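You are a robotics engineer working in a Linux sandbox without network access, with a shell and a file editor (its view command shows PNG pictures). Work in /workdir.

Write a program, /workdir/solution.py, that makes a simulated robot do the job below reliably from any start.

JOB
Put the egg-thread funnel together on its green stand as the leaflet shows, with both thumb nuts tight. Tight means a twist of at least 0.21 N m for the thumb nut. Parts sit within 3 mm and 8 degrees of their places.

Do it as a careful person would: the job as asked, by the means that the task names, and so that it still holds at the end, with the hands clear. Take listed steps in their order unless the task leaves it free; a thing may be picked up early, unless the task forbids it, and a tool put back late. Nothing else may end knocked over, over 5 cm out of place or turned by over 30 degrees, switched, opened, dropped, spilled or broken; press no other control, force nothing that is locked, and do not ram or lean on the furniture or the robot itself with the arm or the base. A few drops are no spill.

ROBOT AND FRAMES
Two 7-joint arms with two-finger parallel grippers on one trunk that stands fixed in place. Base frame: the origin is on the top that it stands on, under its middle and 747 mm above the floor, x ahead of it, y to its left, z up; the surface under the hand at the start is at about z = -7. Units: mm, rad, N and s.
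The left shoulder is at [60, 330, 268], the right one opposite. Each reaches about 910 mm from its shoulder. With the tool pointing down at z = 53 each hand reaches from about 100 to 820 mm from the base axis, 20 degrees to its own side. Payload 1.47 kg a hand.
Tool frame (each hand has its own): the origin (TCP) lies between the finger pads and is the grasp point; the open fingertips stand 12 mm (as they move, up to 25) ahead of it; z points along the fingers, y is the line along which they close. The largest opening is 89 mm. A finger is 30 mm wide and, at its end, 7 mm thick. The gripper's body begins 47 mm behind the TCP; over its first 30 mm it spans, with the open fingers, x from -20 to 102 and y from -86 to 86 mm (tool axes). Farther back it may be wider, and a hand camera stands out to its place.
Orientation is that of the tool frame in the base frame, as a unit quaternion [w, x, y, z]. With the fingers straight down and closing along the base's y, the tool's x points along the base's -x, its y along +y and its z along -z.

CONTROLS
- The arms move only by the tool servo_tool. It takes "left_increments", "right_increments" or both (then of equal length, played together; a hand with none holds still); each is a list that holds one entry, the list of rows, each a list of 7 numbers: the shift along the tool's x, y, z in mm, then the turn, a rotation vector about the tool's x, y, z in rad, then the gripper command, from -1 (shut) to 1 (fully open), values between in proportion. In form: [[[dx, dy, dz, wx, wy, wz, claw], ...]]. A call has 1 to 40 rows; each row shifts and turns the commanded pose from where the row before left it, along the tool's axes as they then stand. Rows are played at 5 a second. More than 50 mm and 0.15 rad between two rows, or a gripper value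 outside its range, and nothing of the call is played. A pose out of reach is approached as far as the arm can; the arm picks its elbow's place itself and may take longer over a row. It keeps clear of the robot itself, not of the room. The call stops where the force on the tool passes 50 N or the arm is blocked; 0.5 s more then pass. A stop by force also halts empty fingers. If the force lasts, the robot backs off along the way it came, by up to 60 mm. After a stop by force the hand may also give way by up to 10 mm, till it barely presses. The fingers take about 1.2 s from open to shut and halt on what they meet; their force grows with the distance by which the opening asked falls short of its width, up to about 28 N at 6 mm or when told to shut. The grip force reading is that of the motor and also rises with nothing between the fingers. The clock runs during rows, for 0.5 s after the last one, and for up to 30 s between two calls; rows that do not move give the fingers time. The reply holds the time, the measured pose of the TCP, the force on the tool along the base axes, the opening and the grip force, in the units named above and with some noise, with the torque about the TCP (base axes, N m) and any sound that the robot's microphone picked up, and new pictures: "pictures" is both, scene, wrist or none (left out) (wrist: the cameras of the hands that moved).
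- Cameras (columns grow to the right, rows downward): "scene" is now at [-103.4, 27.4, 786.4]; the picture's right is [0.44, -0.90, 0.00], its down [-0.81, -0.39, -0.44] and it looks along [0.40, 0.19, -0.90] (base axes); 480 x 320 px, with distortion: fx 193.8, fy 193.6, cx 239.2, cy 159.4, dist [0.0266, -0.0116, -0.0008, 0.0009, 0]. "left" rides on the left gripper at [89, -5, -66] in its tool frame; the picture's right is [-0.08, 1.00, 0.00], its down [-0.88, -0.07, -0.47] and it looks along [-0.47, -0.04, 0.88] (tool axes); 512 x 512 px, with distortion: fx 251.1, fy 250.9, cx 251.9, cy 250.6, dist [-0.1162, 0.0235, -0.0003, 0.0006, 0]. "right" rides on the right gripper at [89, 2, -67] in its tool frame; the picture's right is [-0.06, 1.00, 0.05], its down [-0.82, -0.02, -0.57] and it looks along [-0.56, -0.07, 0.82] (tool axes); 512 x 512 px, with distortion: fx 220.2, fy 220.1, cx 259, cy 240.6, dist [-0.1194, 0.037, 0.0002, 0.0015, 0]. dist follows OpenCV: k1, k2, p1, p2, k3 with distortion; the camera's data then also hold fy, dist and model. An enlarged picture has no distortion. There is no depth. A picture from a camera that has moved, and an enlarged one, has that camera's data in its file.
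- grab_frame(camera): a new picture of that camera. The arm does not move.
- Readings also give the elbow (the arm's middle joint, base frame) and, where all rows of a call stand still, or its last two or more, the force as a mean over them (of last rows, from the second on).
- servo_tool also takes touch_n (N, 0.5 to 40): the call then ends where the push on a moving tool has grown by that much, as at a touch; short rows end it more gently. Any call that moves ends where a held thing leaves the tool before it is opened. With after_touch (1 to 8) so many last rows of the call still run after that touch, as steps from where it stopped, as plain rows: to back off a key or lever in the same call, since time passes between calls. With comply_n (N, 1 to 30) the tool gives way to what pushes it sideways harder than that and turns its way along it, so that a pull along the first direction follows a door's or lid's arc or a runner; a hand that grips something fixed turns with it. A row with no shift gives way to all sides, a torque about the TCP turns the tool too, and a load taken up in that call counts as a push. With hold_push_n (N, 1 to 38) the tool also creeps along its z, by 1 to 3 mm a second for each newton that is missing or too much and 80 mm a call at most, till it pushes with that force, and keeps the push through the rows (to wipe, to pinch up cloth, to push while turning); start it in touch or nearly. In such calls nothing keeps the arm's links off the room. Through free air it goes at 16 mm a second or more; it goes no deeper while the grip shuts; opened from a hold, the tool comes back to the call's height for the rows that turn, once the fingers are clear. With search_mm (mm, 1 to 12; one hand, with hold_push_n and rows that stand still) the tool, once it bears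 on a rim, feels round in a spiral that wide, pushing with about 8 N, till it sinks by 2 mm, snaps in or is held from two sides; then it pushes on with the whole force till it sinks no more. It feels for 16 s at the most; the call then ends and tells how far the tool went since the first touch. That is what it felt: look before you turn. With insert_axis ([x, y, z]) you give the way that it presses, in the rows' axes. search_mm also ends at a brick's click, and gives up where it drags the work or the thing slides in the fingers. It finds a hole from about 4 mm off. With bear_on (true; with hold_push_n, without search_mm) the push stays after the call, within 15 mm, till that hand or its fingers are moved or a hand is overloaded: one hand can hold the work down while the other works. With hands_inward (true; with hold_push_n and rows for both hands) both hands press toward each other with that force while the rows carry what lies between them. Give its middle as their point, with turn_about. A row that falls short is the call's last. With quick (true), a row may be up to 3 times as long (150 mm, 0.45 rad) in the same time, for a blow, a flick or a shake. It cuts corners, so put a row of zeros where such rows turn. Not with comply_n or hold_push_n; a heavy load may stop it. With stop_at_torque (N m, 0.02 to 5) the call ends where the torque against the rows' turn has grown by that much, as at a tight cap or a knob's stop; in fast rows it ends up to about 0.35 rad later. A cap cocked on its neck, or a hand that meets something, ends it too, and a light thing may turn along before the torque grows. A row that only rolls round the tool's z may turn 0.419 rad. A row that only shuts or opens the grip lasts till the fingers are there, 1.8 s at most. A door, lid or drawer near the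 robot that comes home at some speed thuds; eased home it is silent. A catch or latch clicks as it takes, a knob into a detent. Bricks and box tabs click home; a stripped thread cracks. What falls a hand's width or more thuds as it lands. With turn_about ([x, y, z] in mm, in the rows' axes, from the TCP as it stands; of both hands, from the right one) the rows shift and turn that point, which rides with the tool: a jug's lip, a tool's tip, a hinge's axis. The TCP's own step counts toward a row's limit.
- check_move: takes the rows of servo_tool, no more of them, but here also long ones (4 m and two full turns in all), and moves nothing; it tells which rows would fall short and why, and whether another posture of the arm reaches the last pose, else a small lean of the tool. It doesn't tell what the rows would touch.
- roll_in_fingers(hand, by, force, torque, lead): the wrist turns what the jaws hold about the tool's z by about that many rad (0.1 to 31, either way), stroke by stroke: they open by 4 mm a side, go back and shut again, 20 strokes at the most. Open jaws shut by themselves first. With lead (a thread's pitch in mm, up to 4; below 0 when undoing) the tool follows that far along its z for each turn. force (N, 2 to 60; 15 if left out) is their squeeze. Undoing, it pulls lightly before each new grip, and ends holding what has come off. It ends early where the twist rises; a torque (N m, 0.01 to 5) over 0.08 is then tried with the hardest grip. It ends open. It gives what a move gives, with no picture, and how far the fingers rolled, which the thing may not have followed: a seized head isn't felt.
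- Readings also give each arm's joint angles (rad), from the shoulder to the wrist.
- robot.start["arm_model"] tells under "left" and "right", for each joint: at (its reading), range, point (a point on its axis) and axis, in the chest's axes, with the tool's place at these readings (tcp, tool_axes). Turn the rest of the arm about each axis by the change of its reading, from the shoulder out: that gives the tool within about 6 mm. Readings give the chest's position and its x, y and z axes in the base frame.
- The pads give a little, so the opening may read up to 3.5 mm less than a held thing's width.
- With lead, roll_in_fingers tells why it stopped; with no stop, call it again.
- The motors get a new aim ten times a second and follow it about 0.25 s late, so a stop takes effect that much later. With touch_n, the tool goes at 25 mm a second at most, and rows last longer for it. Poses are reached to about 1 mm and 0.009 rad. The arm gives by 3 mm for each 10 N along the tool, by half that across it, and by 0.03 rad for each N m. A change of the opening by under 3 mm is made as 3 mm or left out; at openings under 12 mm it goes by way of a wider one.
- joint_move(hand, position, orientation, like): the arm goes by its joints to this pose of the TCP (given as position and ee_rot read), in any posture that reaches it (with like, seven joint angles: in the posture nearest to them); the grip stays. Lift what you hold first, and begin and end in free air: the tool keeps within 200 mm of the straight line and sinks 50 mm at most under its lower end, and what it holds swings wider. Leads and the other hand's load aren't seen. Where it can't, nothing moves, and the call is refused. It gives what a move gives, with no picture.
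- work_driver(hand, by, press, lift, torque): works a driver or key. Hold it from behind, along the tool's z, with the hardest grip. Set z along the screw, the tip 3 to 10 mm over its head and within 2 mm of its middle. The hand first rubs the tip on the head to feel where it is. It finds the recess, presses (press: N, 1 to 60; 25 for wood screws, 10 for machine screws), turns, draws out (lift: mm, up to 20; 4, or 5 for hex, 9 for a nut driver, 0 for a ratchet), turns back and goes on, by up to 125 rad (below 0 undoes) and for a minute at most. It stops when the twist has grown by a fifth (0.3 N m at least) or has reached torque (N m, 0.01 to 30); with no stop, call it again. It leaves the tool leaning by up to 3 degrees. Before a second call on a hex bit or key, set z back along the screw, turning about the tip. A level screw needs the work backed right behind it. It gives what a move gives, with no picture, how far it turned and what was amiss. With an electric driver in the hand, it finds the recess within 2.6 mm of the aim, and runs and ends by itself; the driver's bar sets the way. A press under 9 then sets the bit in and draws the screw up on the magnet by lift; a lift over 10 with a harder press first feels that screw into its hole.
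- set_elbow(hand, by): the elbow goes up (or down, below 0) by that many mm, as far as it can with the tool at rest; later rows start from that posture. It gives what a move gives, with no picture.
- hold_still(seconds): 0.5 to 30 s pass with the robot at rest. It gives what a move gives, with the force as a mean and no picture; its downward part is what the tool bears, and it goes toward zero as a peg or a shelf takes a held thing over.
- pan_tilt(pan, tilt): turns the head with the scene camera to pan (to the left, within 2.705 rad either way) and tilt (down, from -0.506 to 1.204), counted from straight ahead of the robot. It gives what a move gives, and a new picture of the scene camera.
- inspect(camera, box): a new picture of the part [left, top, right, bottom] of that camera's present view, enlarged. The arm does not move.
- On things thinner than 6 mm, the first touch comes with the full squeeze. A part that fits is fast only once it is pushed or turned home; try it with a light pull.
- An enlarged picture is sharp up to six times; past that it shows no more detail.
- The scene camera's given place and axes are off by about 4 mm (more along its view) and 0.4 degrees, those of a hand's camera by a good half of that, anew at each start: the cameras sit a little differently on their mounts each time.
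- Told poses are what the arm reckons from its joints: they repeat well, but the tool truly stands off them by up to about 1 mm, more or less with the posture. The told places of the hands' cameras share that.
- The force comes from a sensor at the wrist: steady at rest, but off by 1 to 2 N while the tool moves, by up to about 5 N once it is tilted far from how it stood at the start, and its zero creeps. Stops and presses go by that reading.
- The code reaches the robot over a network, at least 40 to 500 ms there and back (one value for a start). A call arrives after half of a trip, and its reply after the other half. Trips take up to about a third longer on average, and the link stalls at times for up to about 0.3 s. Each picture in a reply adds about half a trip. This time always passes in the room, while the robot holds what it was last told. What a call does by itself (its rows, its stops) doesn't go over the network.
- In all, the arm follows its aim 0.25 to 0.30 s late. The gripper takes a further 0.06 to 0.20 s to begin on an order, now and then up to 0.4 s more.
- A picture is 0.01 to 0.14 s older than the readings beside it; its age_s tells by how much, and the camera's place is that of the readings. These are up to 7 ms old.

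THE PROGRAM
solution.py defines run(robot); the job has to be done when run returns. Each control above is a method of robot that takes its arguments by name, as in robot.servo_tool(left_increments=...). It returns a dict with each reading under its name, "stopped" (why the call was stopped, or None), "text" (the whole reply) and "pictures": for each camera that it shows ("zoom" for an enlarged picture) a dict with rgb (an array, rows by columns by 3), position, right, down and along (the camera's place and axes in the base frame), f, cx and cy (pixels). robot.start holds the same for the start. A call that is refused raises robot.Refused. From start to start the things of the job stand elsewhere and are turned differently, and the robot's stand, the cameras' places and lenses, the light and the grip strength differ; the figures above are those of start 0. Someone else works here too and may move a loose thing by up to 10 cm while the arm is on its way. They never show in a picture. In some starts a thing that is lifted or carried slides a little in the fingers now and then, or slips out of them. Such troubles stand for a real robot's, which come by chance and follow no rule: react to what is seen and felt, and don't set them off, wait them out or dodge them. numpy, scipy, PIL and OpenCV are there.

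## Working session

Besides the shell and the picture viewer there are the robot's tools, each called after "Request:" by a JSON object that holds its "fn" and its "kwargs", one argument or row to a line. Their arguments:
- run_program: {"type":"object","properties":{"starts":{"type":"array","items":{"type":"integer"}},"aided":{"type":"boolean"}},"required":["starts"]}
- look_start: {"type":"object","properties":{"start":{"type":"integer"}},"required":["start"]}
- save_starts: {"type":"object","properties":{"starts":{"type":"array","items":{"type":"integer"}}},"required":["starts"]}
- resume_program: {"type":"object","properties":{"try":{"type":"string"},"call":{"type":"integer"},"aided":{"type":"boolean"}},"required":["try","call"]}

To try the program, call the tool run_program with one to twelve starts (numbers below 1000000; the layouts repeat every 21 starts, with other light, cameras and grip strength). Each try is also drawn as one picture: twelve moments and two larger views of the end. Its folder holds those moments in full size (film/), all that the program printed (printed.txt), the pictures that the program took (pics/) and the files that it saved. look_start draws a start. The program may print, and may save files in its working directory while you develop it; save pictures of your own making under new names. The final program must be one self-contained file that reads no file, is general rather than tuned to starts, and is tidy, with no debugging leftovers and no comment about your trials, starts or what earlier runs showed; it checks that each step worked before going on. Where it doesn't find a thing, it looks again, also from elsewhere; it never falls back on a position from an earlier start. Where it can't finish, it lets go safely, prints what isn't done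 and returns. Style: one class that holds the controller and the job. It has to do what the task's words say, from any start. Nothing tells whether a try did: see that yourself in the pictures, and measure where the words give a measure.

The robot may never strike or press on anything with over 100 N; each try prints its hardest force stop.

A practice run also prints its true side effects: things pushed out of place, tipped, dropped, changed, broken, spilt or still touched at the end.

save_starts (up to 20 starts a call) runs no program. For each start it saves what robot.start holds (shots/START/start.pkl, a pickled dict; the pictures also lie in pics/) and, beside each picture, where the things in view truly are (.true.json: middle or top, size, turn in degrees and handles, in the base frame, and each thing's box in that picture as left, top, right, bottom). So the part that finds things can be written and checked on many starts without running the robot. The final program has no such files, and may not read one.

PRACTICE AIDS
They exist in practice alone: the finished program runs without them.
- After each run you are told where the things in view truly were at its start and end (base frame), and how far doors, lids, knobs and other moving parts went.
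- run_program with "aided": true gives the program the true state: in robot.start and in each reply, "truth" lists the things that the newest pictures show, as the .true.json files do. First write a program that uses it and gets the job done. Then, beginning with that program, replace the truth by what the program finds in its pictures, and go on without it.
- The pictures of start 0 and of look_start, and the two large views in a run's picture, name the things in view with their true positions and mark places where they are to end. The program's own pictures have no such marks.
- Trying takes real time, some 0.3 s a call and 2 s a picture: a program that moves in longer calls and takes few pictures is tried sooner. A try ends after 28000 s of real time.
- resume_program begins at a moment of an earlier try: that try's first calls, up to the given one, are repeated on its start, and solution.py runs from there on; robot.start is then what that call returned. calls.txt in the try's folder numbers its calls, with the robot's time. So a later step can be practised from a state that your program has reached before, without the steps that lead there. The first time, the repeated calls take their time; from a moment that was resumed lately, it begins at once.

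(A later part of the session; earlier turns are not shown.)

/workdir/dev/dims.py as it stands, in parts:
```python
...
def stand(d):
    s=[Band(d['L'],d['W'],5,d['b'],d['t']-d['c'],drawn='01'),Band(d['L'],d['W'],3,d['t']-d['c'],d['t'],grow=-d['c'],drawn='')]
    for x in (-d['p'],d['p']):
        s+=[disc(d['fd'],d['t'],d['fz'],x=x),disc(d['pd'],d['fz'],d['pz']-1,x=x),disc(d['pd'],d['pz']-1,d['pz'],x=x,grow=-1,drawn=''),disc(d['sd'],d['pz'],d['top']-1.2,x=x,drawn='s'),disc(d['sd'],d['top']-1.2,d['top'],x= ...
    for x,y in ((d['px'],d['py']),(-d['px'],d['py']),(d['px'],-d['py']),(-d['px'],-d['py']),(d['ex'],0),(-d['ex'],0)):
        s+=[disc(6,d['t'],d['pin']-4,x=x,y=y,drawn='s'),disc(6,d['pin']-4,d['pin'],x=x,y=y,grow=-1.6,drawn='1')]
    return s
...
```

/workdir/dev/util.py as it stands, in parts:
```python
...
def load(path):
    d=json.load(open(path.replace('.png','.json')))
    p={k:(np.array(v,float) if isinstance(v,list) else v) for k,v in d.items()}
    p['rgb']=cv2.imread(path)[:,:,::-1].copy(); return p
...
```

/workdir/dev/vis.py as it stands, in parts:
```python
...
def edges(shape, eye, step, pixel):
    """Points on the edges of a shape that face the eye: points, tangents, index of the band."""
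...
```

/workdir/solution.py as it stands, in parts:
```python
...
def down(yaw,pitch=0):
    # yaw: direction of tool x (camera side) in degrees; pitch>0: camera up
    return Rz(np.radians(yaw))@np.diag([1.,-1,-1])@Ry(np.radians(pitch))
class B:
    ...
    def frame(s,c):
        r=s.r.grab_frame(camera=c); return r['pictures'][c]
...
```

View /tmp/a.png

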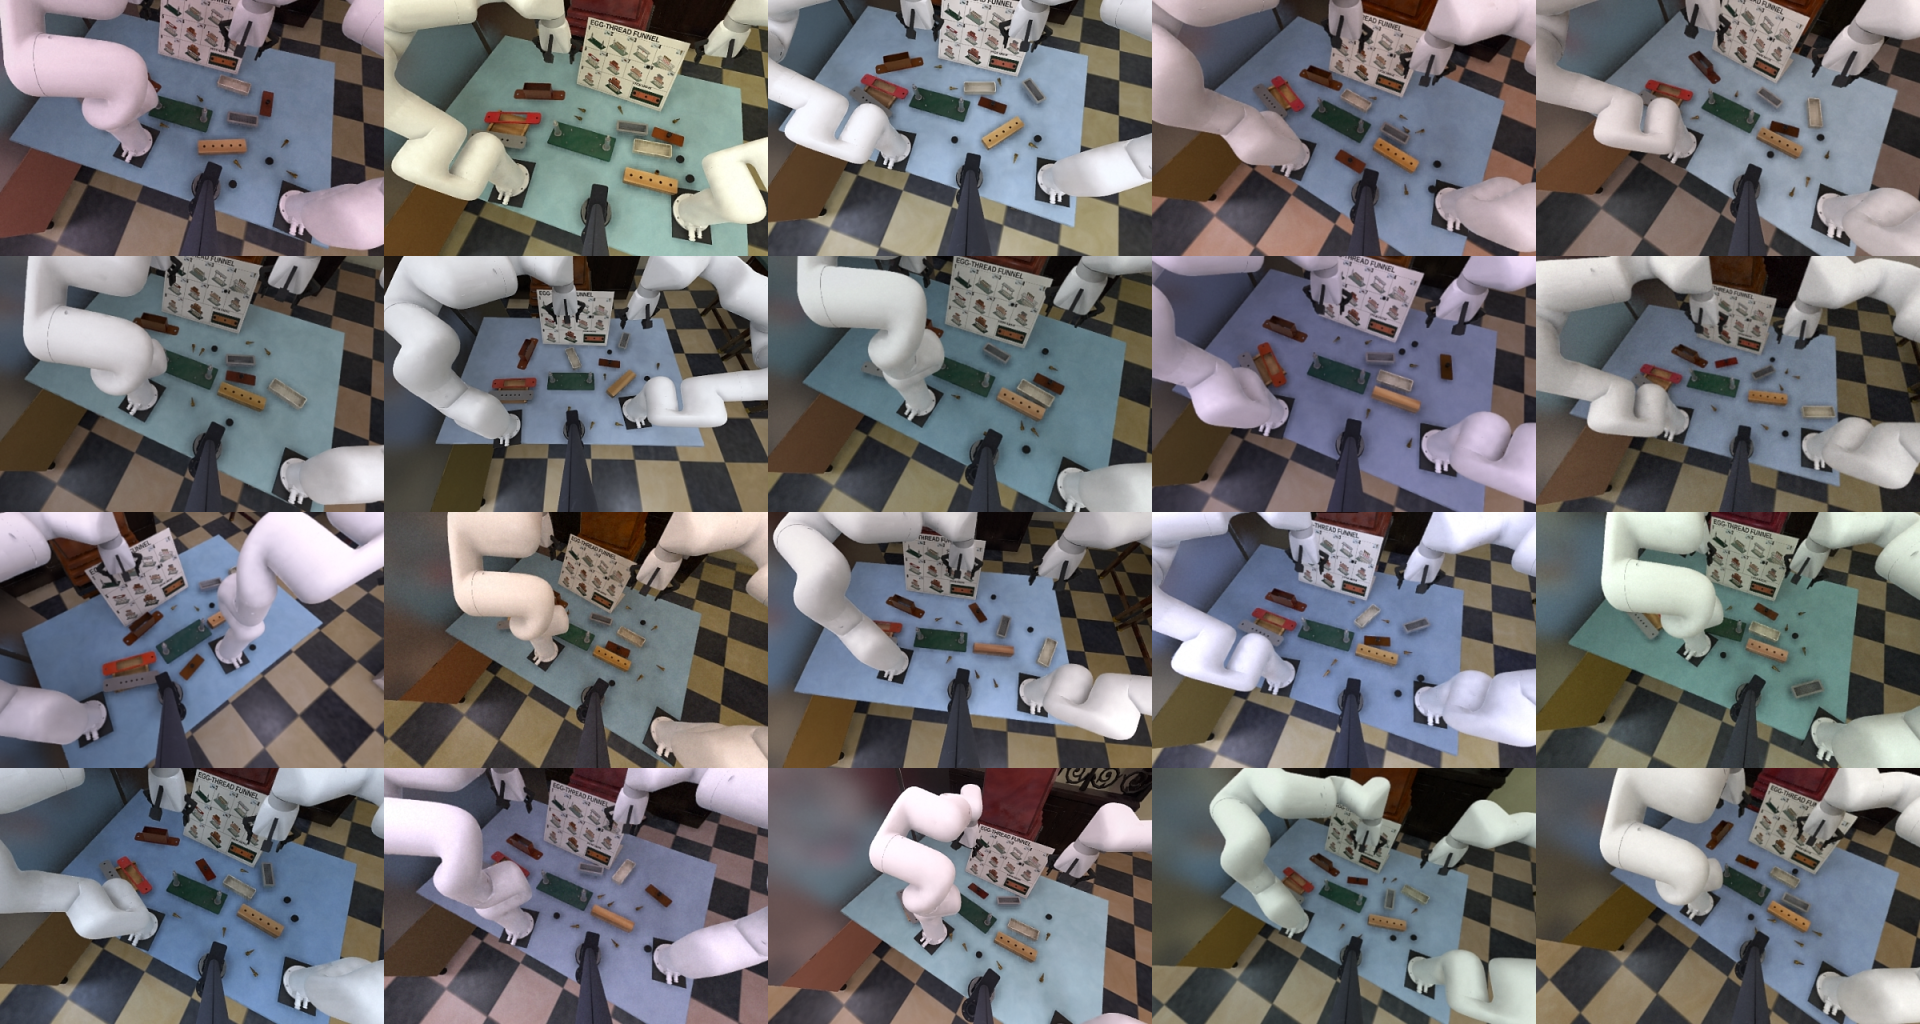

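```bash
mkdir -p /workdir/src; cd /workdir
cat > src/a_geometry.py <<'E'
"""Puts the egg-thread funnel together on its stand.

Every thing is a solid model that is found in the hand cameras' pictures by its colours and then
fitted to their edges. The same models keep the arms clear and show which grips will do.
Lengths are in mm, angles in rad, and a pose is a 4 x 4 matrix.
"""
import heapq
from collections import namedtuple
from dataclasses import dataclass, field

import cv2
import numpy as np
from scipy.spatial.transform import Rotation

HANDS = ("left", "right")
UP = np.array([0.0, 0.0, 1.0])


# Vectors and poses

def norm(v):
    return np.sqrt(dot(v, v))


def dot(a, b):
    return np.einsum("...i,...i", a, b)


def unit(v):
    return v / np.maximum(norm(v), 1e-9)[..., None]


def cross(a, b):
    return a[..., [1, 2, 0]] * b[..., [2, 0, 1]] - a[..., [2, 0, 1]] * b[..., [1, 2, 0]]


def shift(x=0.0, y=0.0, z=0.0):
    """Poses that shift by these amounts, which may be arrays."""
    offset = np.stack(np.broadcast_arrays(x, y, z), -1)
    poses = np.tile(np.eye(4), offset.shape[:-1] + (1, 1))
    poses[..., :3, 3] = offset
    return poses


def turn(x=0.0, y=0.0, z=0.0):
    """Poses that turn by this rotation vector, whose parts may be arrays."""
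    vector = np.stack(np.broadcast_arrays(x, y, z), -1)
    poses = np.tile(np.eye(4), vector.shape[:-1] + (1, 1))
    poses[..., :3, :3] = Rotation.from_rotvec(vector.reshape(-1, 3)).as_matrix().reshape(vector.shape + (3,))
    return poses


def inverse(pose):
    return np.linalg.inv(pose)


def turn_vector(pose):
    return Rotation.from_matrix(pose[..., :3, :3]).as_rotvec()


def placed(pose, points):
    return points @ np.swapaxes(pose[..., :3, :3], -1, -2) + pose[..., None, :3, 3]


def local(pose, points):
    return (points - pose[:3, 3]) @ pose[:3, :3]


def grid(*axes):
    """All combinations of these values, one flat array for each."""
    return [values.ravel() for values in np.meshgrid(*axes, indexing="ij")]


# Solids: a shape is a list of bands, upright prisms with round corners that may flare or be holes

Band = namedtuple("Band", "length width corner z0 z1 x y flare hole drawn", defaults=(0, 0, 0, False, "01s"))


def disc(diameter, z0, z1, **more):
    return Band(diameter, diameter, diameter / 2, z0, z1, **more)


def band_distance(band, points):
    z = points[..., 2]
    flare = band.flare * np.clip((z - band.z0) / (band.z1 - band.z0), 0, 1) if band.flare else 0
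    dx = np.abs(points[..., 0] - band.x) - band.length / 2 + band.corner
    dy = np.abs(points[..., 1] - band.y) - band.width / 2 + band.corner
    side = box_distance(dx, dy) - band.corner - flare
    return box_distance(side, np.maximum(band.z0 - z, z - band.z1))


def box_distance(a, b):
    return np.sqrt(np.maximum(a, 0) ** 2 + np.maximum(b, 0) ** 2) + np.minimum(np.maximum(a, b), 0)


def distance(shape, points, holes=False):
    """Signed distances of points from a shape, whose holes count as filled unless asked for."""
    gap = np.min([band_distance(band, points) for band in shape if not band.hole], axis=0)
    for band in shape:
        if holes and band.hole:
            gap = np.maximum(gap, -band_distance(band._replace(z0=band.z0 - 1, z1=band.z1 + 1), points))
    return gap


def bounds(shape):
    middle = np.array([(band.x, band.y, (band.z0 + band.z1) / 2) for band in shape])
    half = np.array([(band.length, band.width, band.z1 - band.z0) for band in shape]) / 2
    half[:, :2] += [[max(band.flare, 0)] for band in shape]
    return (middle - half).min(0), (middle + half).max(0)


def rim(band, step):
    """Points round the foot of a band, and their outward normals."""
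    straight = np.array([band.length, band.width]) / 2 - band.corner
    count = max(int(np.ceil(np.pi / 2 * band.corner / step)), 0 if straight.any() else 4)
    points, normals = [], []
    for k, side in enumerate(np.array([(1, 0), (0, 1), (-1, 0), (0, -1)])):
        along = np.array([-side[1], side[0]])
        half = abs(straight @ along)
        n = int(np.ceil(2 * half / step))
        run = ((2 * np.arange(n) + 1) / max(n, 1) - 1) * half
        angle = (k + (np.arange(count) + 0.5) / max(count, 1)) * np.pi / 2
        points += [side * straight + run[:, None] * along, np.tile((side + along) * straight, (count, 1))]
        normals += [np.tile(side, (n, 1)), np.c_[np.cos(angle), np.sin(angle)]]
    normals = np.pad(np.vstack(normals), ((0, 0), (0, 1)))
    points = np.pad(np.vstack(points), ((0, 0), (0, 1))) + [band.x, band.y, band.z0]
    return points + band.corner * normals, normals


def skin(shape, step):
    """Points on the upper and lower rims of a shape's solid bands."""
    points = []
    for band in shape:
        if not band.hole:
            foot, normals = rim(band, step)
            points += [foot, foot + band.flare * normals + (band.z1 - band.z0) * UP]
    return np.vstack(points)


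def clearance(balls, solids, horizon=60.0):
    """For each set of balls (sets, balls, xyz and radius) its least distance from the (shape, pose) pairs."""
    centres, radii = balls[..., :3].reshape(-1, 3), balls[..., 3].ravel()
    gaps = np.full(len(radii), horizon)
    low, high = centres.min(0) - radii.max() - horizon, centres.max(0) + radii.max() + horizon
    for shape, pose in solids:
        first, last = bounds(shape)
        middle = placed(pose, (first + last) / 2)[0]
        half = np.abs(pose[:3, :3]) @ (last - first) / 2
        if np.all(middle + half > low) and np.all(middle - half < high):
            reach = np.abs(centres - middle) - half
            near = np.flatnonzero(np.maximum(np.maximum(reach[:, 0], reach[:, 1]), reach[:, 2]) - radii < horizon)
            gaps[near] = np.minimum(gaps[near], distance(shape, local(pose, centres[near])) - radii[near])
    return gaps.reshape(balls.shape[:-1]).min(-1)


def ball_clearance(balls, others):
    """For each set of balls its least distance from the other balls (one set for all, or one each)."""
    a, b = balls[..., :3], others[..., :3]
    squares = dot(a, a)[..., None] + dot(b, b)[..., None, :] - 2 * a @ np.swapaxes(b, -1, -2)
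    return (np.sqrt(np.maximum(squares, 0)) - balls[..., 3:] - others[..., None, :, 3]).min((-1, -2))


def carried(poses, balls):
    centres = placed(poses, balls[:, :3])
    return np.concatenate([centres, np.broadcast_to(balls[:, 3:], centres.shape[:-1] + (1,))], -1)


E
cat > src/b_arm.py <<'E'
# The arms

Chain = namedtuple("Chain", "shoulder first zero limits upper fore hand side bends")


def twist(before, axis, after):
    return np.arctan2(dot(cross(axis, before), after), dot(before, after))


def spin(v, axis, angle):
    return np.cos(angle)[..., None] * v + np.sin(angle)[..., None] * cross(axis, v)


def make_chain(model, chest):
    """An arm's lengths and joint zeros, and how it bends for each distance from shoulder to wrist."""
    points, axes = np.array(model["point"]) + chest, unit(np.array(model["axis"]))
    tool = np.array(model["tool_axes"])
    row = np.vstack([(1, 0, 0), axes, tool[0]])

    def link(along, across, offset):
        return np.array([axes[along], cross(axes[along], axes[across])]) @ offset

    chain = Chain(points[0], axes[0], np.array(model["at"]) - twist(row[:-2], row[1:-1], row[2:]),
                  np.array(model["range"]), link(2, 3, points[3] - points[0]), link(4, 3, points[4] - points[3]),
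                  link(6, 5, np.array(model["tcp"]) + chest - points[4]), np.sign(axes[6] @ tool[2]), None)
    joints = np.zeros((200, 7))
    joints[:, 3] = np.linspace(chain.limits[3, 1], 0.42, 200)
    a, _, wrist, _ = forward(chain, joints)
    out = unit(wrist - chain.shoulder)
    aside = cross(a[4], out)
    return chain._replace(bends=[norm(wrist - chain.shoulder)] + [dot(a[i], v) for i in (3, 5) for v in (out, aside)])


def forward(chain, joints):
    """Joint axes (1 to 7), elbows, wrists and tool poses of these postures."""
    angles = np.atleast_2d(joints) - chain.zero
    a = [np.tile(axis, (len(angles), 1)) for axis in ((1.0, 0.0, 0.0), chain.first)]
    for i in range(7):
        a.append(spin(a[i], a[i + 1], angles[:, i]))
    elbow = chain.shoulder + chain.upper[0] * a[3] + chain.upper[1] * cross(a[3], a[4])
    wrist = elbow + chain.fore[0] * a[5] + chain.fore[1] * cross(a[5], a[4])
    tool = shift(*(wrist + chain.hand[0] * a[7] + chain.hand[1] * cross(a[7], a[6])).T)
    tool[:, :3, :3] = np.stack([a[8], chain.side * cross(a[7], a[8]), chain.side * a[7]], -1)
    return a, elbow, wrist, tool


def postures(chain, tool):
    """Postures that reach a tool pose, spread over the last joint's range and round the elbow's circle."""
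    a7, a8 = chain.side * tool[:3, 2], tool[:3, 0]

    def wrists(last):
        a6 = spin(a8, a7, chain.zero[6] - last)
        reach = tool[:3, 3] - chain.hand[0] * a7 - chain.hand[1] * cross(a7, a6) - chain.shoulder
        out = unit(reach)
        aside = a6 - dot(a6, out)[:, None] * out
        bend = [np.interp(norm(reach), chain.bends[0], part, np.nan, np.nan)[:, None] for part in chain.bends[1:]]
        return a6, out, unit(aside), bend, bend[2][:, 0] * dot(out, a6), bend[3][:, 0] * norm(aside)

    last, swivel = np.linspace(*chain.limits[6], 72), np.linspace(0.05, np.pi - 0.05, 21)
    steady, swaying = wrists(last)[4:]
    misfit = steady[:, None] + swaying[:, None] * np.cos(swivel)
    i, j = np.nonzero(misfit[:-1] * misfit[1:] < 0)
    roots = last[i] + (last[1] - last[0]) * misfit[i, j] / (misfit[i, j] - misfit[i + 1, j])
    direct = np.abs(steady) < np.abs(swaying)
    last, swivel = np.r_[roots, last[direct]], np.r_[swivel[j], np.arccos(-steady[direct] / swaying[direct])]
    a6, out, aside, bend, _, _ = wrists(np.tile(last, 2))
    aside = spin(aside, out, np.r_[swivel, -swivel])
    a3, a5 = bend[0] * out + bend[1] * aside, bend[2] * out + bend[3] * aside
    a2 = unit(cross(chain.first, a3))
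    row = np.concatenate([np.stack(np.broadcast_arrays((1, 0, 0), chain.first, way * a2, a3, cross(out, aside), a5, a6,
                                                       a7, a8), 1) for way in (1, -1)])
    middle = chain.limits.mean(1)
    joints = (twist(row[:, :-2], row[:, 1:-1], row[:, 2:]) + chain.zero - middle + np.pi) % (2 * np.pi) - np.pi + middle
    return joints[np.all((joints > chain.limits[:, 0]) & (joints < chain.limits[:, 1]), 1)]


def strain(chain, joints):
    """How far postures are from the easy ones, which have the elbow up and room in every joint."""
    room = np.minimum(joints - chain.limits[:, 0], chain.limits[:, 1] - joints)
    return joints[:, 2] ** 2 + 0.25 * joints[:, 4] ** 2 + 20 * np.sum(np.maximum(0.25 - room, 0) ** 2, 1)


def easy_postures(sweep, lean, bend, tilt=0.0, roll=0.0):
    """Postures with the arm in an upright plane and the tool tilted in it from straight down."""
    return np.stack(np.broadcast_arrays(sweep, lean, 0, bend, 0, np.pi - lean - bend + tilt, roll), -1)


def arm_balls(chain, joints):
    """Balls round the column and upper arm, balls round the forearm and wrist, and the tool poses."""
    a, elbow, wrist, tool = forward(chain, joints)
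    a2, upper, a4, fore, a6, ahead = (chain.side * axis for axis in a[2:8])
    shoulder, flange = chain.shoulder + 0 * elbow, tool[:, :3, 3] - 150 * ahead
    inner = [(shoulder - drop * UP, 50) for drop in range(0, 280, 35)]
    inner += [(shoulder + 45 * a2, 52), (shoulder + 85 * a2, 50), (shoulder + 85 * a2 + 60 * upper, 48),
              (shoulder + 50 * a2 + 120 * upper, 48), (shoulder + 180 * upper, 48), (shoulder + 235 * upper, 48),
              (elbow, 50), (elbow - 70 * a4, 48), (elbow + 70 * a4, 48)]
    outer = [(wrist - 270 * fore, 70), (wrist - 200 * fore, 50), (wrist - 140 * fore, 46), (wrist - 80 * fore, 52),
             (wrist + 40 * a6, 42), (wrist - 40 * a6, 42), (wrist, 42),
             (flange - 97 * ahead, 44), (flange - 50 * ahead, 42), (flange - 5 * ahead, 40)]
    inner, outer = (np.stack([np.c_[centre, np.full(len(centre), radius)] for centre, radius in balls], 1)
                    for balls in (inner, outer))
    return inner, outer, tool


def fingertip(opening):
    """How far the fingertips stand ahead of the TCP."""
    return np.sqrt(55 ** 2 - (opening / 2 - 9) ** 2) - 29.9


def finger_balls(opening):
    """Small balls that fill both fingers, with points on their sharp edges, in the tool's frame."""
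    rows = [grid(np.linspace(-11.5, 11.5, 5), 3.5, np.linspace(3.5, 38, 7), 3.5),
            grid(np.linspace(-11.5, 11.5, 5), 8.5, np.linspace(17.5, 38, 4), 3.5),
            grid(np.linspace(-15, 15, 7), (0, 7), 0, 0), grid((-15, 15), (0, 7), (5, 10, 15), 0),
            grid((-8, 8), 11, 46, 8), grid((-6, 6), 19, 54, 8), grid((-6, 6), 26, 62, 9)]
    x, y, back, radius = np.concatenate(rows, 1)
    return np.vstack([np.c_[x, side * (opening / 2 + y), fingertip(opening) - back, radius] for side in (1, -1)])


def palm_balls(opening):
    """Balls round the gripper's knuckles and body, and last its camera, in the tool's frame."""
    knuckle = 48 + 0.3 * opening
    return np.array([(0, y, -58, 14) for y in (-knuckle, knuckle)] + [(0, y, -68, 22) for y in (-34, -12, 12, 34)]
                    + [(0, -26, -95, 32), (0, 26, -95, 32), (0, 0, -130, 44), (-36, 0, -92, 22),
                       (50, 0, -115, 20), (75, 0, -95, 18), (94, 0, -73, 20)], float)


def hand_balls(opening):
    return np.vstack([finger_balls(opening), palm_balls(opening)])


E
cat > dev/t3.py <<'E'
exec(open('/workdir/src/a_geometry.py').read()); exec(open('/workdir/src/b_arm.py').read())
import pickle,time
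np.set_printoptions(precision=3,suppress=True,linewidth=200)
st=pickle.load(open('/workdir/shots/1/start.pkl','rb')); rng=np.random.default_rng(0)
print([k for k in st], st['chest position'],st['pictures']['left']['right'],st['pictures']['left']['position'])
for h in HANDS:
    c=make_chain(st['arm_model'][h],np.array(st['chest position']))
    worst=0;err=0;t=time.time();ns=[]
    for k in range(500):
        q=easy_postures(rng.uniform(-2,2),rng.uniform(-1,1),rng.uniform(0.6,3.1),rng.uniform(-1,1),rng.uniform(-2.9,2.9)); q[4]=rng.uniform(-1,1); q[2]=rng.uniform(-.5,.5)
        if q[5]<-1.5 or q[5]>3: continue
        T=forward(c,q)[3][0]; Q=postures(c,T); ns.append(len(Q))
        d=np.abs(Q-q).max(1).min(); worst=max(worst,d); err=max(err,np.abs(forward(c,Q)[3]-T)[:,:3,3].max())
        if d>.25: print(q,d)
    print(h,worst,err,(time.time()-t)/500,np.mean(ns))
    T=shift(265.86,102.02,317)@turn(z=np.radians(82))@turn(np.pi); Q=postures(c,T); print(Q[np.argmin(strain(c,Q))]); print(postures(c,shift(1500,0,0)).shape)
    for q in ([-1.6,-.7,2.2],[0,-.5,2.0],[0,-.9,2.3],[0,-.1,1.6],[0,-1.,2.1]): print(q,forward(c,easy_postures(*q))[3][0,:3,3],forward(c,easy_postures(*q))[1][0])
E
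python dev/t3.py
```

```text
['stopped', 'text', 'clock', 'left_position', 'left_ee_rot', 'left_ft_force', 'left_wrist_torque', 'left_grip_width', 'left_finger_force', 'left_joint angles', 'left_elbow', 'right_position', 'right_ee_rot', 'right_ft_force', 'right_wrist_torque', 'right_grip_width', 'right_finger_force', 'right_joint angles', 'right_elbow', 'chest position', 'chest axes', 'head pan, tilt', 'pictures', 'arm_model'] [0.0, 0.0, 268.0] [-0.017  0.998  0.054] [359.6 214.2 342.6]
[-0.759 -0.028 -0.178  2.824  0.143  1.214 -0.825] 0.26880414938516395
[-0.281 -0.022  0.363  3.041 -0.46   0.674 -1.109] 0.4605534976144061
[ 1.525  0.021  0.38   1.461 -0.635  2.649 -1.068] 0.34577871571459795
[ 1.157  0.114  0.217  1.156  0.426  1.987 -2.83 ] 0.37949047498718047
[ 0.932  0.04   0.196  1.757  0.391  0.918 -1.571] 0.5962852325689676
[-1.201  0.123  0.024  2.093  0.66   1.642 -0.193] 0.29348602398915635
[ 1.011 -0.009 -0.173  2.709  0.535 -0.551  0.963] 1.0483907224543652
[ 0.505 -0.006  0.206  1.068  0.099  2.852  2.218] 0.9633275568223727
[ 1.368  0.01   0.353  0.813  0.056  2.216 -1.211] 1.0359655039816922
[-1.282 -0.05   0.422  2.056  0.101  1.675  2.558] 0.36615123724179854
[ 0.824  0.091 -0.206  1.7   -0.675  1.663 -2.822] 0.5053346424319758
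[ 1.311 -0.008 -0.232  1.69  -0.417  1.663  2.03 ] 0.7732296543610273
[ 0.275  0.037 -0.243  2.133 -0.242  1.727  0.024] 0.6424486050714836
[-0.123  0.109  0.272  1.569  0.372  1.973  1.096] 0.26090261630046063
[-0.853  0.043 -0.158  2.865  0.933  0.64  -1.701] 0.5500994359015956
[ 1.297 -0.095 -0.177  2.574  0.609  1.504  2.336] 0.4036023601296099
[-1.83   0.163 -0.148  1.661 -0.166  1.635  0.182] 0.28670501075880206
[1.799 0.063 0.161 0.953 0.469 2.65  1.612] 0.2867521388308758
[ 1.404 -0.139 -0.322  1.451  0.938  2.621 -2.403] 0.282788285386947
[ 0.511  0.145 -0.343  1.489 -0.638  0.947  1.303] 0.26571765863560914
[ 1.441  0.003 -0.015  0.823 -0.835  2.774 -0.324] 1.380302196700895
[-0.218  0.168  0.058  1.686  0.979  1.49   1.182] 0.2580722806393613
[-0.368 -0.148 -0.089  1.418 -0.977  2.391  0.169] 0.44831404682401343
[-1.809  0.069  0.427  1.175 -0.066  1.602 -1.453] 0.4622853865681239
[ 0.157 -0.06   0.406  1.297  0.34   2.136  1.283] 0.4462055075705571
[ 1.123  0.044  0.32   2.12  -0.645  0.776 -0.107] 0.6132796969271777
[-0.981 -0.119 -0.215  1.918  0.771  0.951 -2.733] 0.2541195024603131
[-0.875 -0.023 -0.479  2.703  0.656 -0.357  0.413] 0.28292029486072323
[ 0.194  0.165  0.429  0.859 -0.717  2.118  1.449] 0.2846751454663423
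[-1.849 -0.076 -0.22   1.077  0.568  1.747 -1.814] 0.3755922064723858
[ 1.863  0.05  -0.373  2.03   0.725  1.637  1.048] 0.7135993843581939
[-0.018  0.095  0.363  0.873  0.24   2.639 -0.267] 0.30494082898270314
[-0.935 -0.032 -0.393  2.893 -0.815  0.828  1.553] 0.7969028802922511
[ 0.818 -0.222 -0.034  1.925 -0.518  1.752  0.86 ] 0.2761998047582148
[-0.479  0.022  0.006  2.005 -0.184  1.278  1.78 ] 0.7797011562700532
[ 0.209  0.008  0.47   1.679 -0.953  1.386  2.42 ] 1.0282703258383217
[-0.291  0.154 -0.082  2.787  0.844  0.895  1.724] 0.36600969257796745
[-0.656  0.177  0.488  2.642  0.949  1.289  2.137] 0.291393346895525
[-1.763 -0.021 -0.277  1.078  0.241  2.719  2.246] 0.6532271338164004
left 1.380302196700895 0.7011940838331725 0.0009434151649475097 156.53894736842105
[ 0.836 -0.589 -0.     2.317 -0.     1.414  2.267]
(0, 7)
[-1.6, -0.7, 2.2] [ 52.34  593.403 380.679] [ 64.331 181.498 525.942]
[0, -0.5, 2.0] [377.721 329.961 405.053] [-34.358 330.004 550.315]
[0, -0.9, 2.3] [263.411 329.969 379.066] [-136.849  330.01   491.285]
[0, -0.1, 1.6] [495.108 329.953 419.512] [ 83.029 329.998 564.774]
[0, -1.0, 2.1] [187.837 329.974 448.109] [-158.156  330.011  470.517]
[-0.909 -0.016 -0.45   1.929 -0.612  0.782  1.22 ] 0.8139682509759822
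[-1.432  0.193 -0.152  1.696  0.734  1.327  0.425] 0.2815767073210368
[-1.076  0.046  0.274  2.635 -0.038 -0.454 -2.406] 0.25299318468323817
[ 0.818  0.011  0.426  2.166  0.426  0.236 -1.78 ] 0.4686597403833529
[-1.811  0.136  0.116  2.606 -0.542  0.882  2.666] 0.34499342561608737
[1.538 0.033 0.395 1.149 0.395 1.775 2.811] 0.6015182092732446
[1.813 0.116 0.059 1.214 0.8   1.315 2.838] 0.3369970484398035
[-0.843  0.026 -0.464  2.383 -0.515  1.119  0.89 ] 0.7352459960157638
[ 0.468  0.109  0.013  2.526 -0.452  1.093 -1.042] 0.3618731517322846
[-1.16  -0.009 -0.386  1.972  0.283  0.6    0.514] 0.8018846153571184
[-0.292 -0.02  -0.119  2.562  0.92   0.399  1.978] 0.814945778967826
[ 0.327  0.01   0.089  1.608 -0.565  1.627 -1.119] 1.2129619708863255
[-0.911  0.011 -0.168  2.421 -0.295  1.597  0.111] 1.2497534449277183
[-0.149 -0.027  0.405  2.347  0.88   1.141 -1.108] 0.9891045656720641
[-1.359 -0.049  0.013  1.68  -0.994  1.641  0.172] 0.8897586928877814
[-1.471  0.085  0.155  2.539 -0.507  0.658 -1.387] 0.3520449060106712
[-1.968  0.067  0.2    1.878 -0.141  0.367  1.88 ] 0.2739189513196725
[ 0.294  0.038 -0.304  2.098  0.112  0.226 -2.159] 0.3240788628940797
[-1.335  0.036  0.467  2.724 -0.47  -0.512  0.084] 0.36962835113132575
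[-1.582  0.087 -0.159  1.601 -0.973  1.001 -2.765] 0.42869577181424756
[ 0.715 -0.02   0.084  2.665 -0.832  1.143 -1.286] 1.2044731249143146
[-0.415 -0.103  0.465  2.361 -0.833  1.501 -2.163] 0.29380271333394026
[1.311 0.042 0.148 1.385 0.051 1.406 0.794] 0.5733575242611225
[-1.433 -0.211 -0.152  2.749 -0.977  1.447  2.407] 0.3494711172359122
[ 0.109 -0.141 -0.464  2.496 -0.901  1.56  -0.268] 0.483009929639457
[ 1.58  -0.101 -0.262  1.068  0.069  1.754 -1.466] 0.3979868478343813
right 1.2497534449277183 1.1233111956535424 0.000946260929107666 154.09787234042554
[ 1.126 -0.004  0.001  1.79  -0.     1.355 -0.305]
(0, 7)
[-1.6, -0.7, 2.2] [  52.325 -593.452  380.714] [  64.339 -181.458  525.983]
[0, -0.5, 2.0] [ 377.779 -329.977  405.095] [ -34.39  -330.     550.364]
[0, -0.9, 2.3] [ 263.463 -329.98   379.107] [-136.897 -330.     491.318]
[0, -0.1, 1.6] [ 495.188 -329.975  419.563] [  83.019 -329.999  564.832]
[0, -1.0, 2.1] [ 187.91  -329.98   448.194] [-158.207 -330.     470.545]
```

```bash
cd /workdir; cat > src/c_things.py <<'E'
# The things: each has its origin in the middle of its underside and its length along x

Kind = namedtuple("Kind", "name shape colour grain rests")

TABLE = Kind("table", [Band(820, 1290, 0, -30, 0)], "table", 30, [shift()])


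E
cat > src/d_sight.py <<'E'
# Pictures

def camera_pose(picture):
    pose = shift(*picture["position"])
    pose[:3, :3] = Rotation.from_matrix(np.c_[picture["right"], picture["down"], picture["along"]]).as_matrix()
    return pose


def make_view(camera, picture, robot_balls):
    """A picture with its camera's data and with the pixels marked that the robot doesn't cover."""
    rgb = np.asarray(picture["rgb"], np.float32)
    view = SimpleNamespace(camera=camera, told=camera_pose(picture), eye=camera_pose(picture), balls=robot_balls,
                           focal=np.array([picture["f"], picture.get("fy", picture["f"])]),
                           middle=np.array([picture["cx"], picture["cy"]]),
                           lens=np.array(picture.get("dist", np.zeros(5)), float), size=np.array(rgb.shape[1::-1]),
                           tone=cv2.GaussianBlur(np.log(rgb + 15), (0, 0), 0.8), colours=None)
    return view


def pixels(view, points):
    """Where points fall in a view; those behind the camera or far to its side fall outside."""
    seen = local(view.eye, points)
    x, y = (seen[..., i] / np.maximum(seen[..., 2], 1e-3) for i in (0, 1))
    k1, k2, p1, p2, _ = view.lens
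    square = np.minimum(x * x + y * y, 3.5)
    gain = 1 + k1 * square + k2 * square ** 2 + 2 * p1 * y + 2 * p2 * x
    return np.stack([x * gain + p2 * square, y * gain + p1 * square], -1) * view.focal + view.middle


def in_picture(view, uv, margin=3):
    return np.all((uv > margin) & (uv < view.size - 1 - margin), -1)


def sample(image, uv):
    uv = np.clip(uv, -9, 999).astype(np.float32)
    return cv2.remap(image, uv[..., 0], uv[..., 1], cv2.INTER_LINEAR, borderMode=cv2.BORDER_REPLICATE)


def behind_balls(eye, points, balls, margin=0.0):
    """Which of the points the balls hide from the eye."""
    centres = balls[:, :3] - eye
    along = unit(points - eye) @ centres.T
    return np.any((along > 0) & (along < norm(points - eye)[:, None])
                  & (dot(centres, centres) - along ** 2 < (balls[:, 3] + margin) ** 2), 1)


def sight_lines(view, step):
    """Directions through the middles of a view's blocks of step x step pixels."""
    v, u = np.meshgrid(*(np.arange((step - 1) / 2, n, step) for n in view.size[::-1]), indexing="ij")
    matrix = np.array([[view.focal[0], 0, view.middle[0]], [0, view.focal[1], view.middle[1]], [0, 0, 1]])
    flat = cv2.undistortPoints(np.stack([u, v], -1).reshape(-1, 1, 2), matrix, view.lens).reshape(u.shape + (2,))
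    return unit(np.dstack([flat, np.ones(u.shape)])) @ view.eye[:3, :3].T


def hues(tone):
    """Brightness, warmth and greenness of logarithmic colours."""
    return tone @ np.array([[1 / 3, 1, -0.5], [1 / 3, 0, 1], [1 / 3, -1, -0.5]], np.float32)


def table_hues(view, table):
    """A view's hues less those of the table in it, and the pixels that the robot leaves free."""
    lines, eye = sight_lines(view, 4), view.eye[:3, 3]
    free = ~behind_balls(eye, eye + 3000 * lines.reshape(-1, 3), view.balls, 2).reshape(lines.shape[:2])
    ground = local(table, eye + lines * ((table[2, 3] - eye[2]) / np.minimum(lines[..., 2:], -1e-3)))
    hue = hues(view.tone)
    top = cv2.resize(hue, free.shape[::-1], interpolation=cv2.INTER_AREA)[free & (distance(TABLE.shape, ground) < 1)]
    middle = np.median(top[top[:, 1] <= np.median(top[:, 1])], 0)
    for _ in range(5):
        middle = np.average(top, 0, np.exp(-np.sum(((top - middle) / (0.4, 0.15, 0.08)) ** 2, 1)) + 1e-9)
    return hue - middle.astype(np.float32), cv2.resize(free.astype(np.float32), view.size, interpolation=cv2.INTER_NEAREST)


def footprint(shape, rest, grain, count=70):
    """Points on top of a resting shape, close to its outline, and as many just outside it."""
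    cell = grain / 3
    corners = placed(rest, skin(shape, grain))
    low, high = corners.min(0) - [2 * grain, 2 * grain, 0], corners.max(0) + [2 * grain, 2 * grain, 0]
    axes = [np.linspace(a, b, int((b - a) / cell) + 2) for a, b in zip(low, high)]
    points = np.stack(np.meshgrid(*axes, indexing="ij"), -1)
    solid = distance(shape, local(rest, points), holes=True) < cell / 4
    covered, top = solid.any(2), np.max(solid * (points[..., 2] - low[2]), 2) + low[2]
    away, nearest = ndimage.distance_transform_edt(~covered, return_indices=True)
    points = np.dstack([points[:, :, 0, :2], top[tuple(nearest)]])
    depth = ndimage.distance_transform_edt(covered)
    pick = np.random.default_rng(0).choice
    return pick(points[covered & (depth <= 5)], count), pick(points[(away > 1) & (away <= 5)], count)


def search(kind, rest, views, low, high, count):
    """The likeliest poses of a kind of thing that rests on the level of `low`, by its colour in all views."""
    cell = kind.grain / 3
    points = np.vstack(footprint(kind.shape, rest, kind.grain))
    signs = np.repeat([2, -2], len(points) // 2) / len(points)
    heights = np.round(points[:, 2] / kind.grain) * kind.grain
    radius = norm(points[:, :2]).max()
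    pad = int(radius / cell) + 2
    rows, columns = ((high - low)[:2] / cell).astype(int) + 1
    x, y = np.meshgrid(low[0] + cell * np.arange(-pad, rows + pad), low[1] + cell * np.arange(-pad, columns + pad),
                       indexing="ij")
    layers = {z: colour_layer(kind.colour, views, np.dstack([x, y, 0 * x + low[2] + z])) for z in set(heights)}
    best, best_yaw = np.full((rows, columns), -1, np.float32), np.zeros((rows, columns))
    for yaw in np.arange(0, 2 * np.pi, kind.grain / radius):
        score = np.zeros((rows, columns), np.float32)
        offsets = np.round(placed(turn(z=yaw), points)[:, :2] / cell).astype(int) + pad
        for (i, j), z, sign in zip(offsets, heights, signs):
            score += np.float32(sign) * layers[z][i:i + rows, j:j + columns]
        best_yaw[score > best] = yaw
        best = np.maximum(best, score)
    peaks = np.argwhere((best == ndimage.maximum_filter(best, 7)) & (best > 0.1))
    peaks = sorted(map(tuple, peaks), key=lambda peak: -best[peak])[:count]
    return [(best[i, j], shift(low[0] + cell * i, low[1] + cell * j, low[2]) @ turn(z=best_yaw[i, j]) @ rest)
            for i, j in peaks]


def colour_layer(colour, views, points):
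    """How much of a colour the views show at a sheet of points, on average."""
    total, weight = np.zeros((2,) + points.shape[:2], np.float32)
    for view in views:
        uv = pixels(view, points)
        share = sample(view.free, uv) * in_picture(view, uv)
        total += share * sample(view.colours[colour], uv)
        weight += share
    return (total + 0.02) / (weight + 0.1)


E
sed -i 's/^from dataclasses import dataclass, field/from types import SimpleNamespace/; s/^from scipy.spatial.transform import Rotation/from scipy import ndimage\nfrom scipy.spatial.transform import Rotation/' src/a_geometry.py
cat > dev/lib.py <<'E'
import glob,pickle,time,sys,json
for f in sorted(glob.glob('/workdir/src/[a-e]_*.py')): exec(compile(open(f).read(),f,'exec'))
np.set_printoptions(precision=2,suppress=True,linewidth=200)
def draw(im,view,P,col,sc=1,r=1):
    for u in pixels(view,P):
        if np.abs(u).max()<2000: cv2.circle(im,tuple(np.round(((u+.5)*sc-.5)*16).astype(int).tolist()),int(r*16),col,-1,cv2.LINE_AA,4)
def bgr(view): return np.clip(np.exp(view.tone)-15,0,255).astype(np.uint8)[:,:,::-1].copy()
def sheet(ims,cols,path='/tmp/a.png',sc=1):
    h=max(i.shape[0] for i in ims); w=max(i.shape[1] for i in ims); rows=-(-len(ims)//cols)
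    M=np.zeros((rows*h,cols*w,3),np.uint8)
    for k,i in enumerate(ims): M[k//cols*h:k//cols*h+i.shape[0],k%cols*w:k%cols*w+i.shape[1]]=i
    cv2.imwrite(path,cv2.resize(M,None,fx=sc,fy=sc,interpolation=cv2.INTER_AREA))
def yaw_of(T): return np.degrees(np.arctan2(T[1,0],T[0,0]))
E
cat > dev/t4.py <<'E'
exec(open('/workdir/dev/lib.py').read())
ims=[]
for s in range(21,41):
    st=pickle.load(open(f'/workdir/shots/{s}/start.pkl','rb')); balls=[]
    for h in HANDS:
        c=make_chain(st['arm_model'][h],np.array(st['chest position'])); i,o,T=arm_balls(c,np.array(st[h+'_joint angles'])); balls+=[i[0],o[0],carried(T[0],hand_balls(88))]
    v=make_view('scene',st['pictures']['scene'],np.vstack(balls)); t=time.time()
    hue,v.free=table_hues(v,shift(300,0,0))
    v.colours={'table':np.exp(-0.5*np.sum((hue/np.float32([.5,.12,.07]))**2,2))}
    (sc,T),=search(TABLE,shift(),[v],np.array([100,-450,-5]),np.array([500,450,-5]),1)
    print(s,round(sc,2),T[:2,3],round(yaw_of(T)),round(time.time()-t,1))
    im=bgr(v); im[v.free<.5]//=2; draw(im,v,placed(T,rim(TABLE.shape[0]._replace(z0=0),30)[0]),(0,0,255)); ims.append(im)
sheet(ims,5,sc=.8)
E
python dev/t4.py
```

```text
21 0.43 [330. 240.] 4 0.2
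22 0.35 [360.  50.] 174 0.2
23 0.44 [400. 190.] -6 0.2
24 0.44 [350. 170.] 167 0.2
25 0.38 [370. 190.] -4 0.2
26 0.43 [360. 260.] 2 0.1
27 0.52 [350. -30.] 174 0.1
28 0.4 [340. 230.] -176 0.1
29 0.37 [380.  90.] -8 0.2
30 0.4 [380. 180.] 178 0.2
31 0.43 [ 280. -140.] -169 0.1
32 0.49 [310. 310.] 6 0.2
33 0.47 [310. 150.] -174 0.2
34 0.43 [370. 160.] -6 0.2
35 0.45 [270. 340.] 15 0.2
36 0.38 [360. 160.] -4 0.1
37 0.44 [360. 140.] -13 0.1
38 0.39 [340. 270.] -169 0.1
39 0.41 [380. 160.] 174 0.1
40 0.43 [360. 230.] 0 0.2
```

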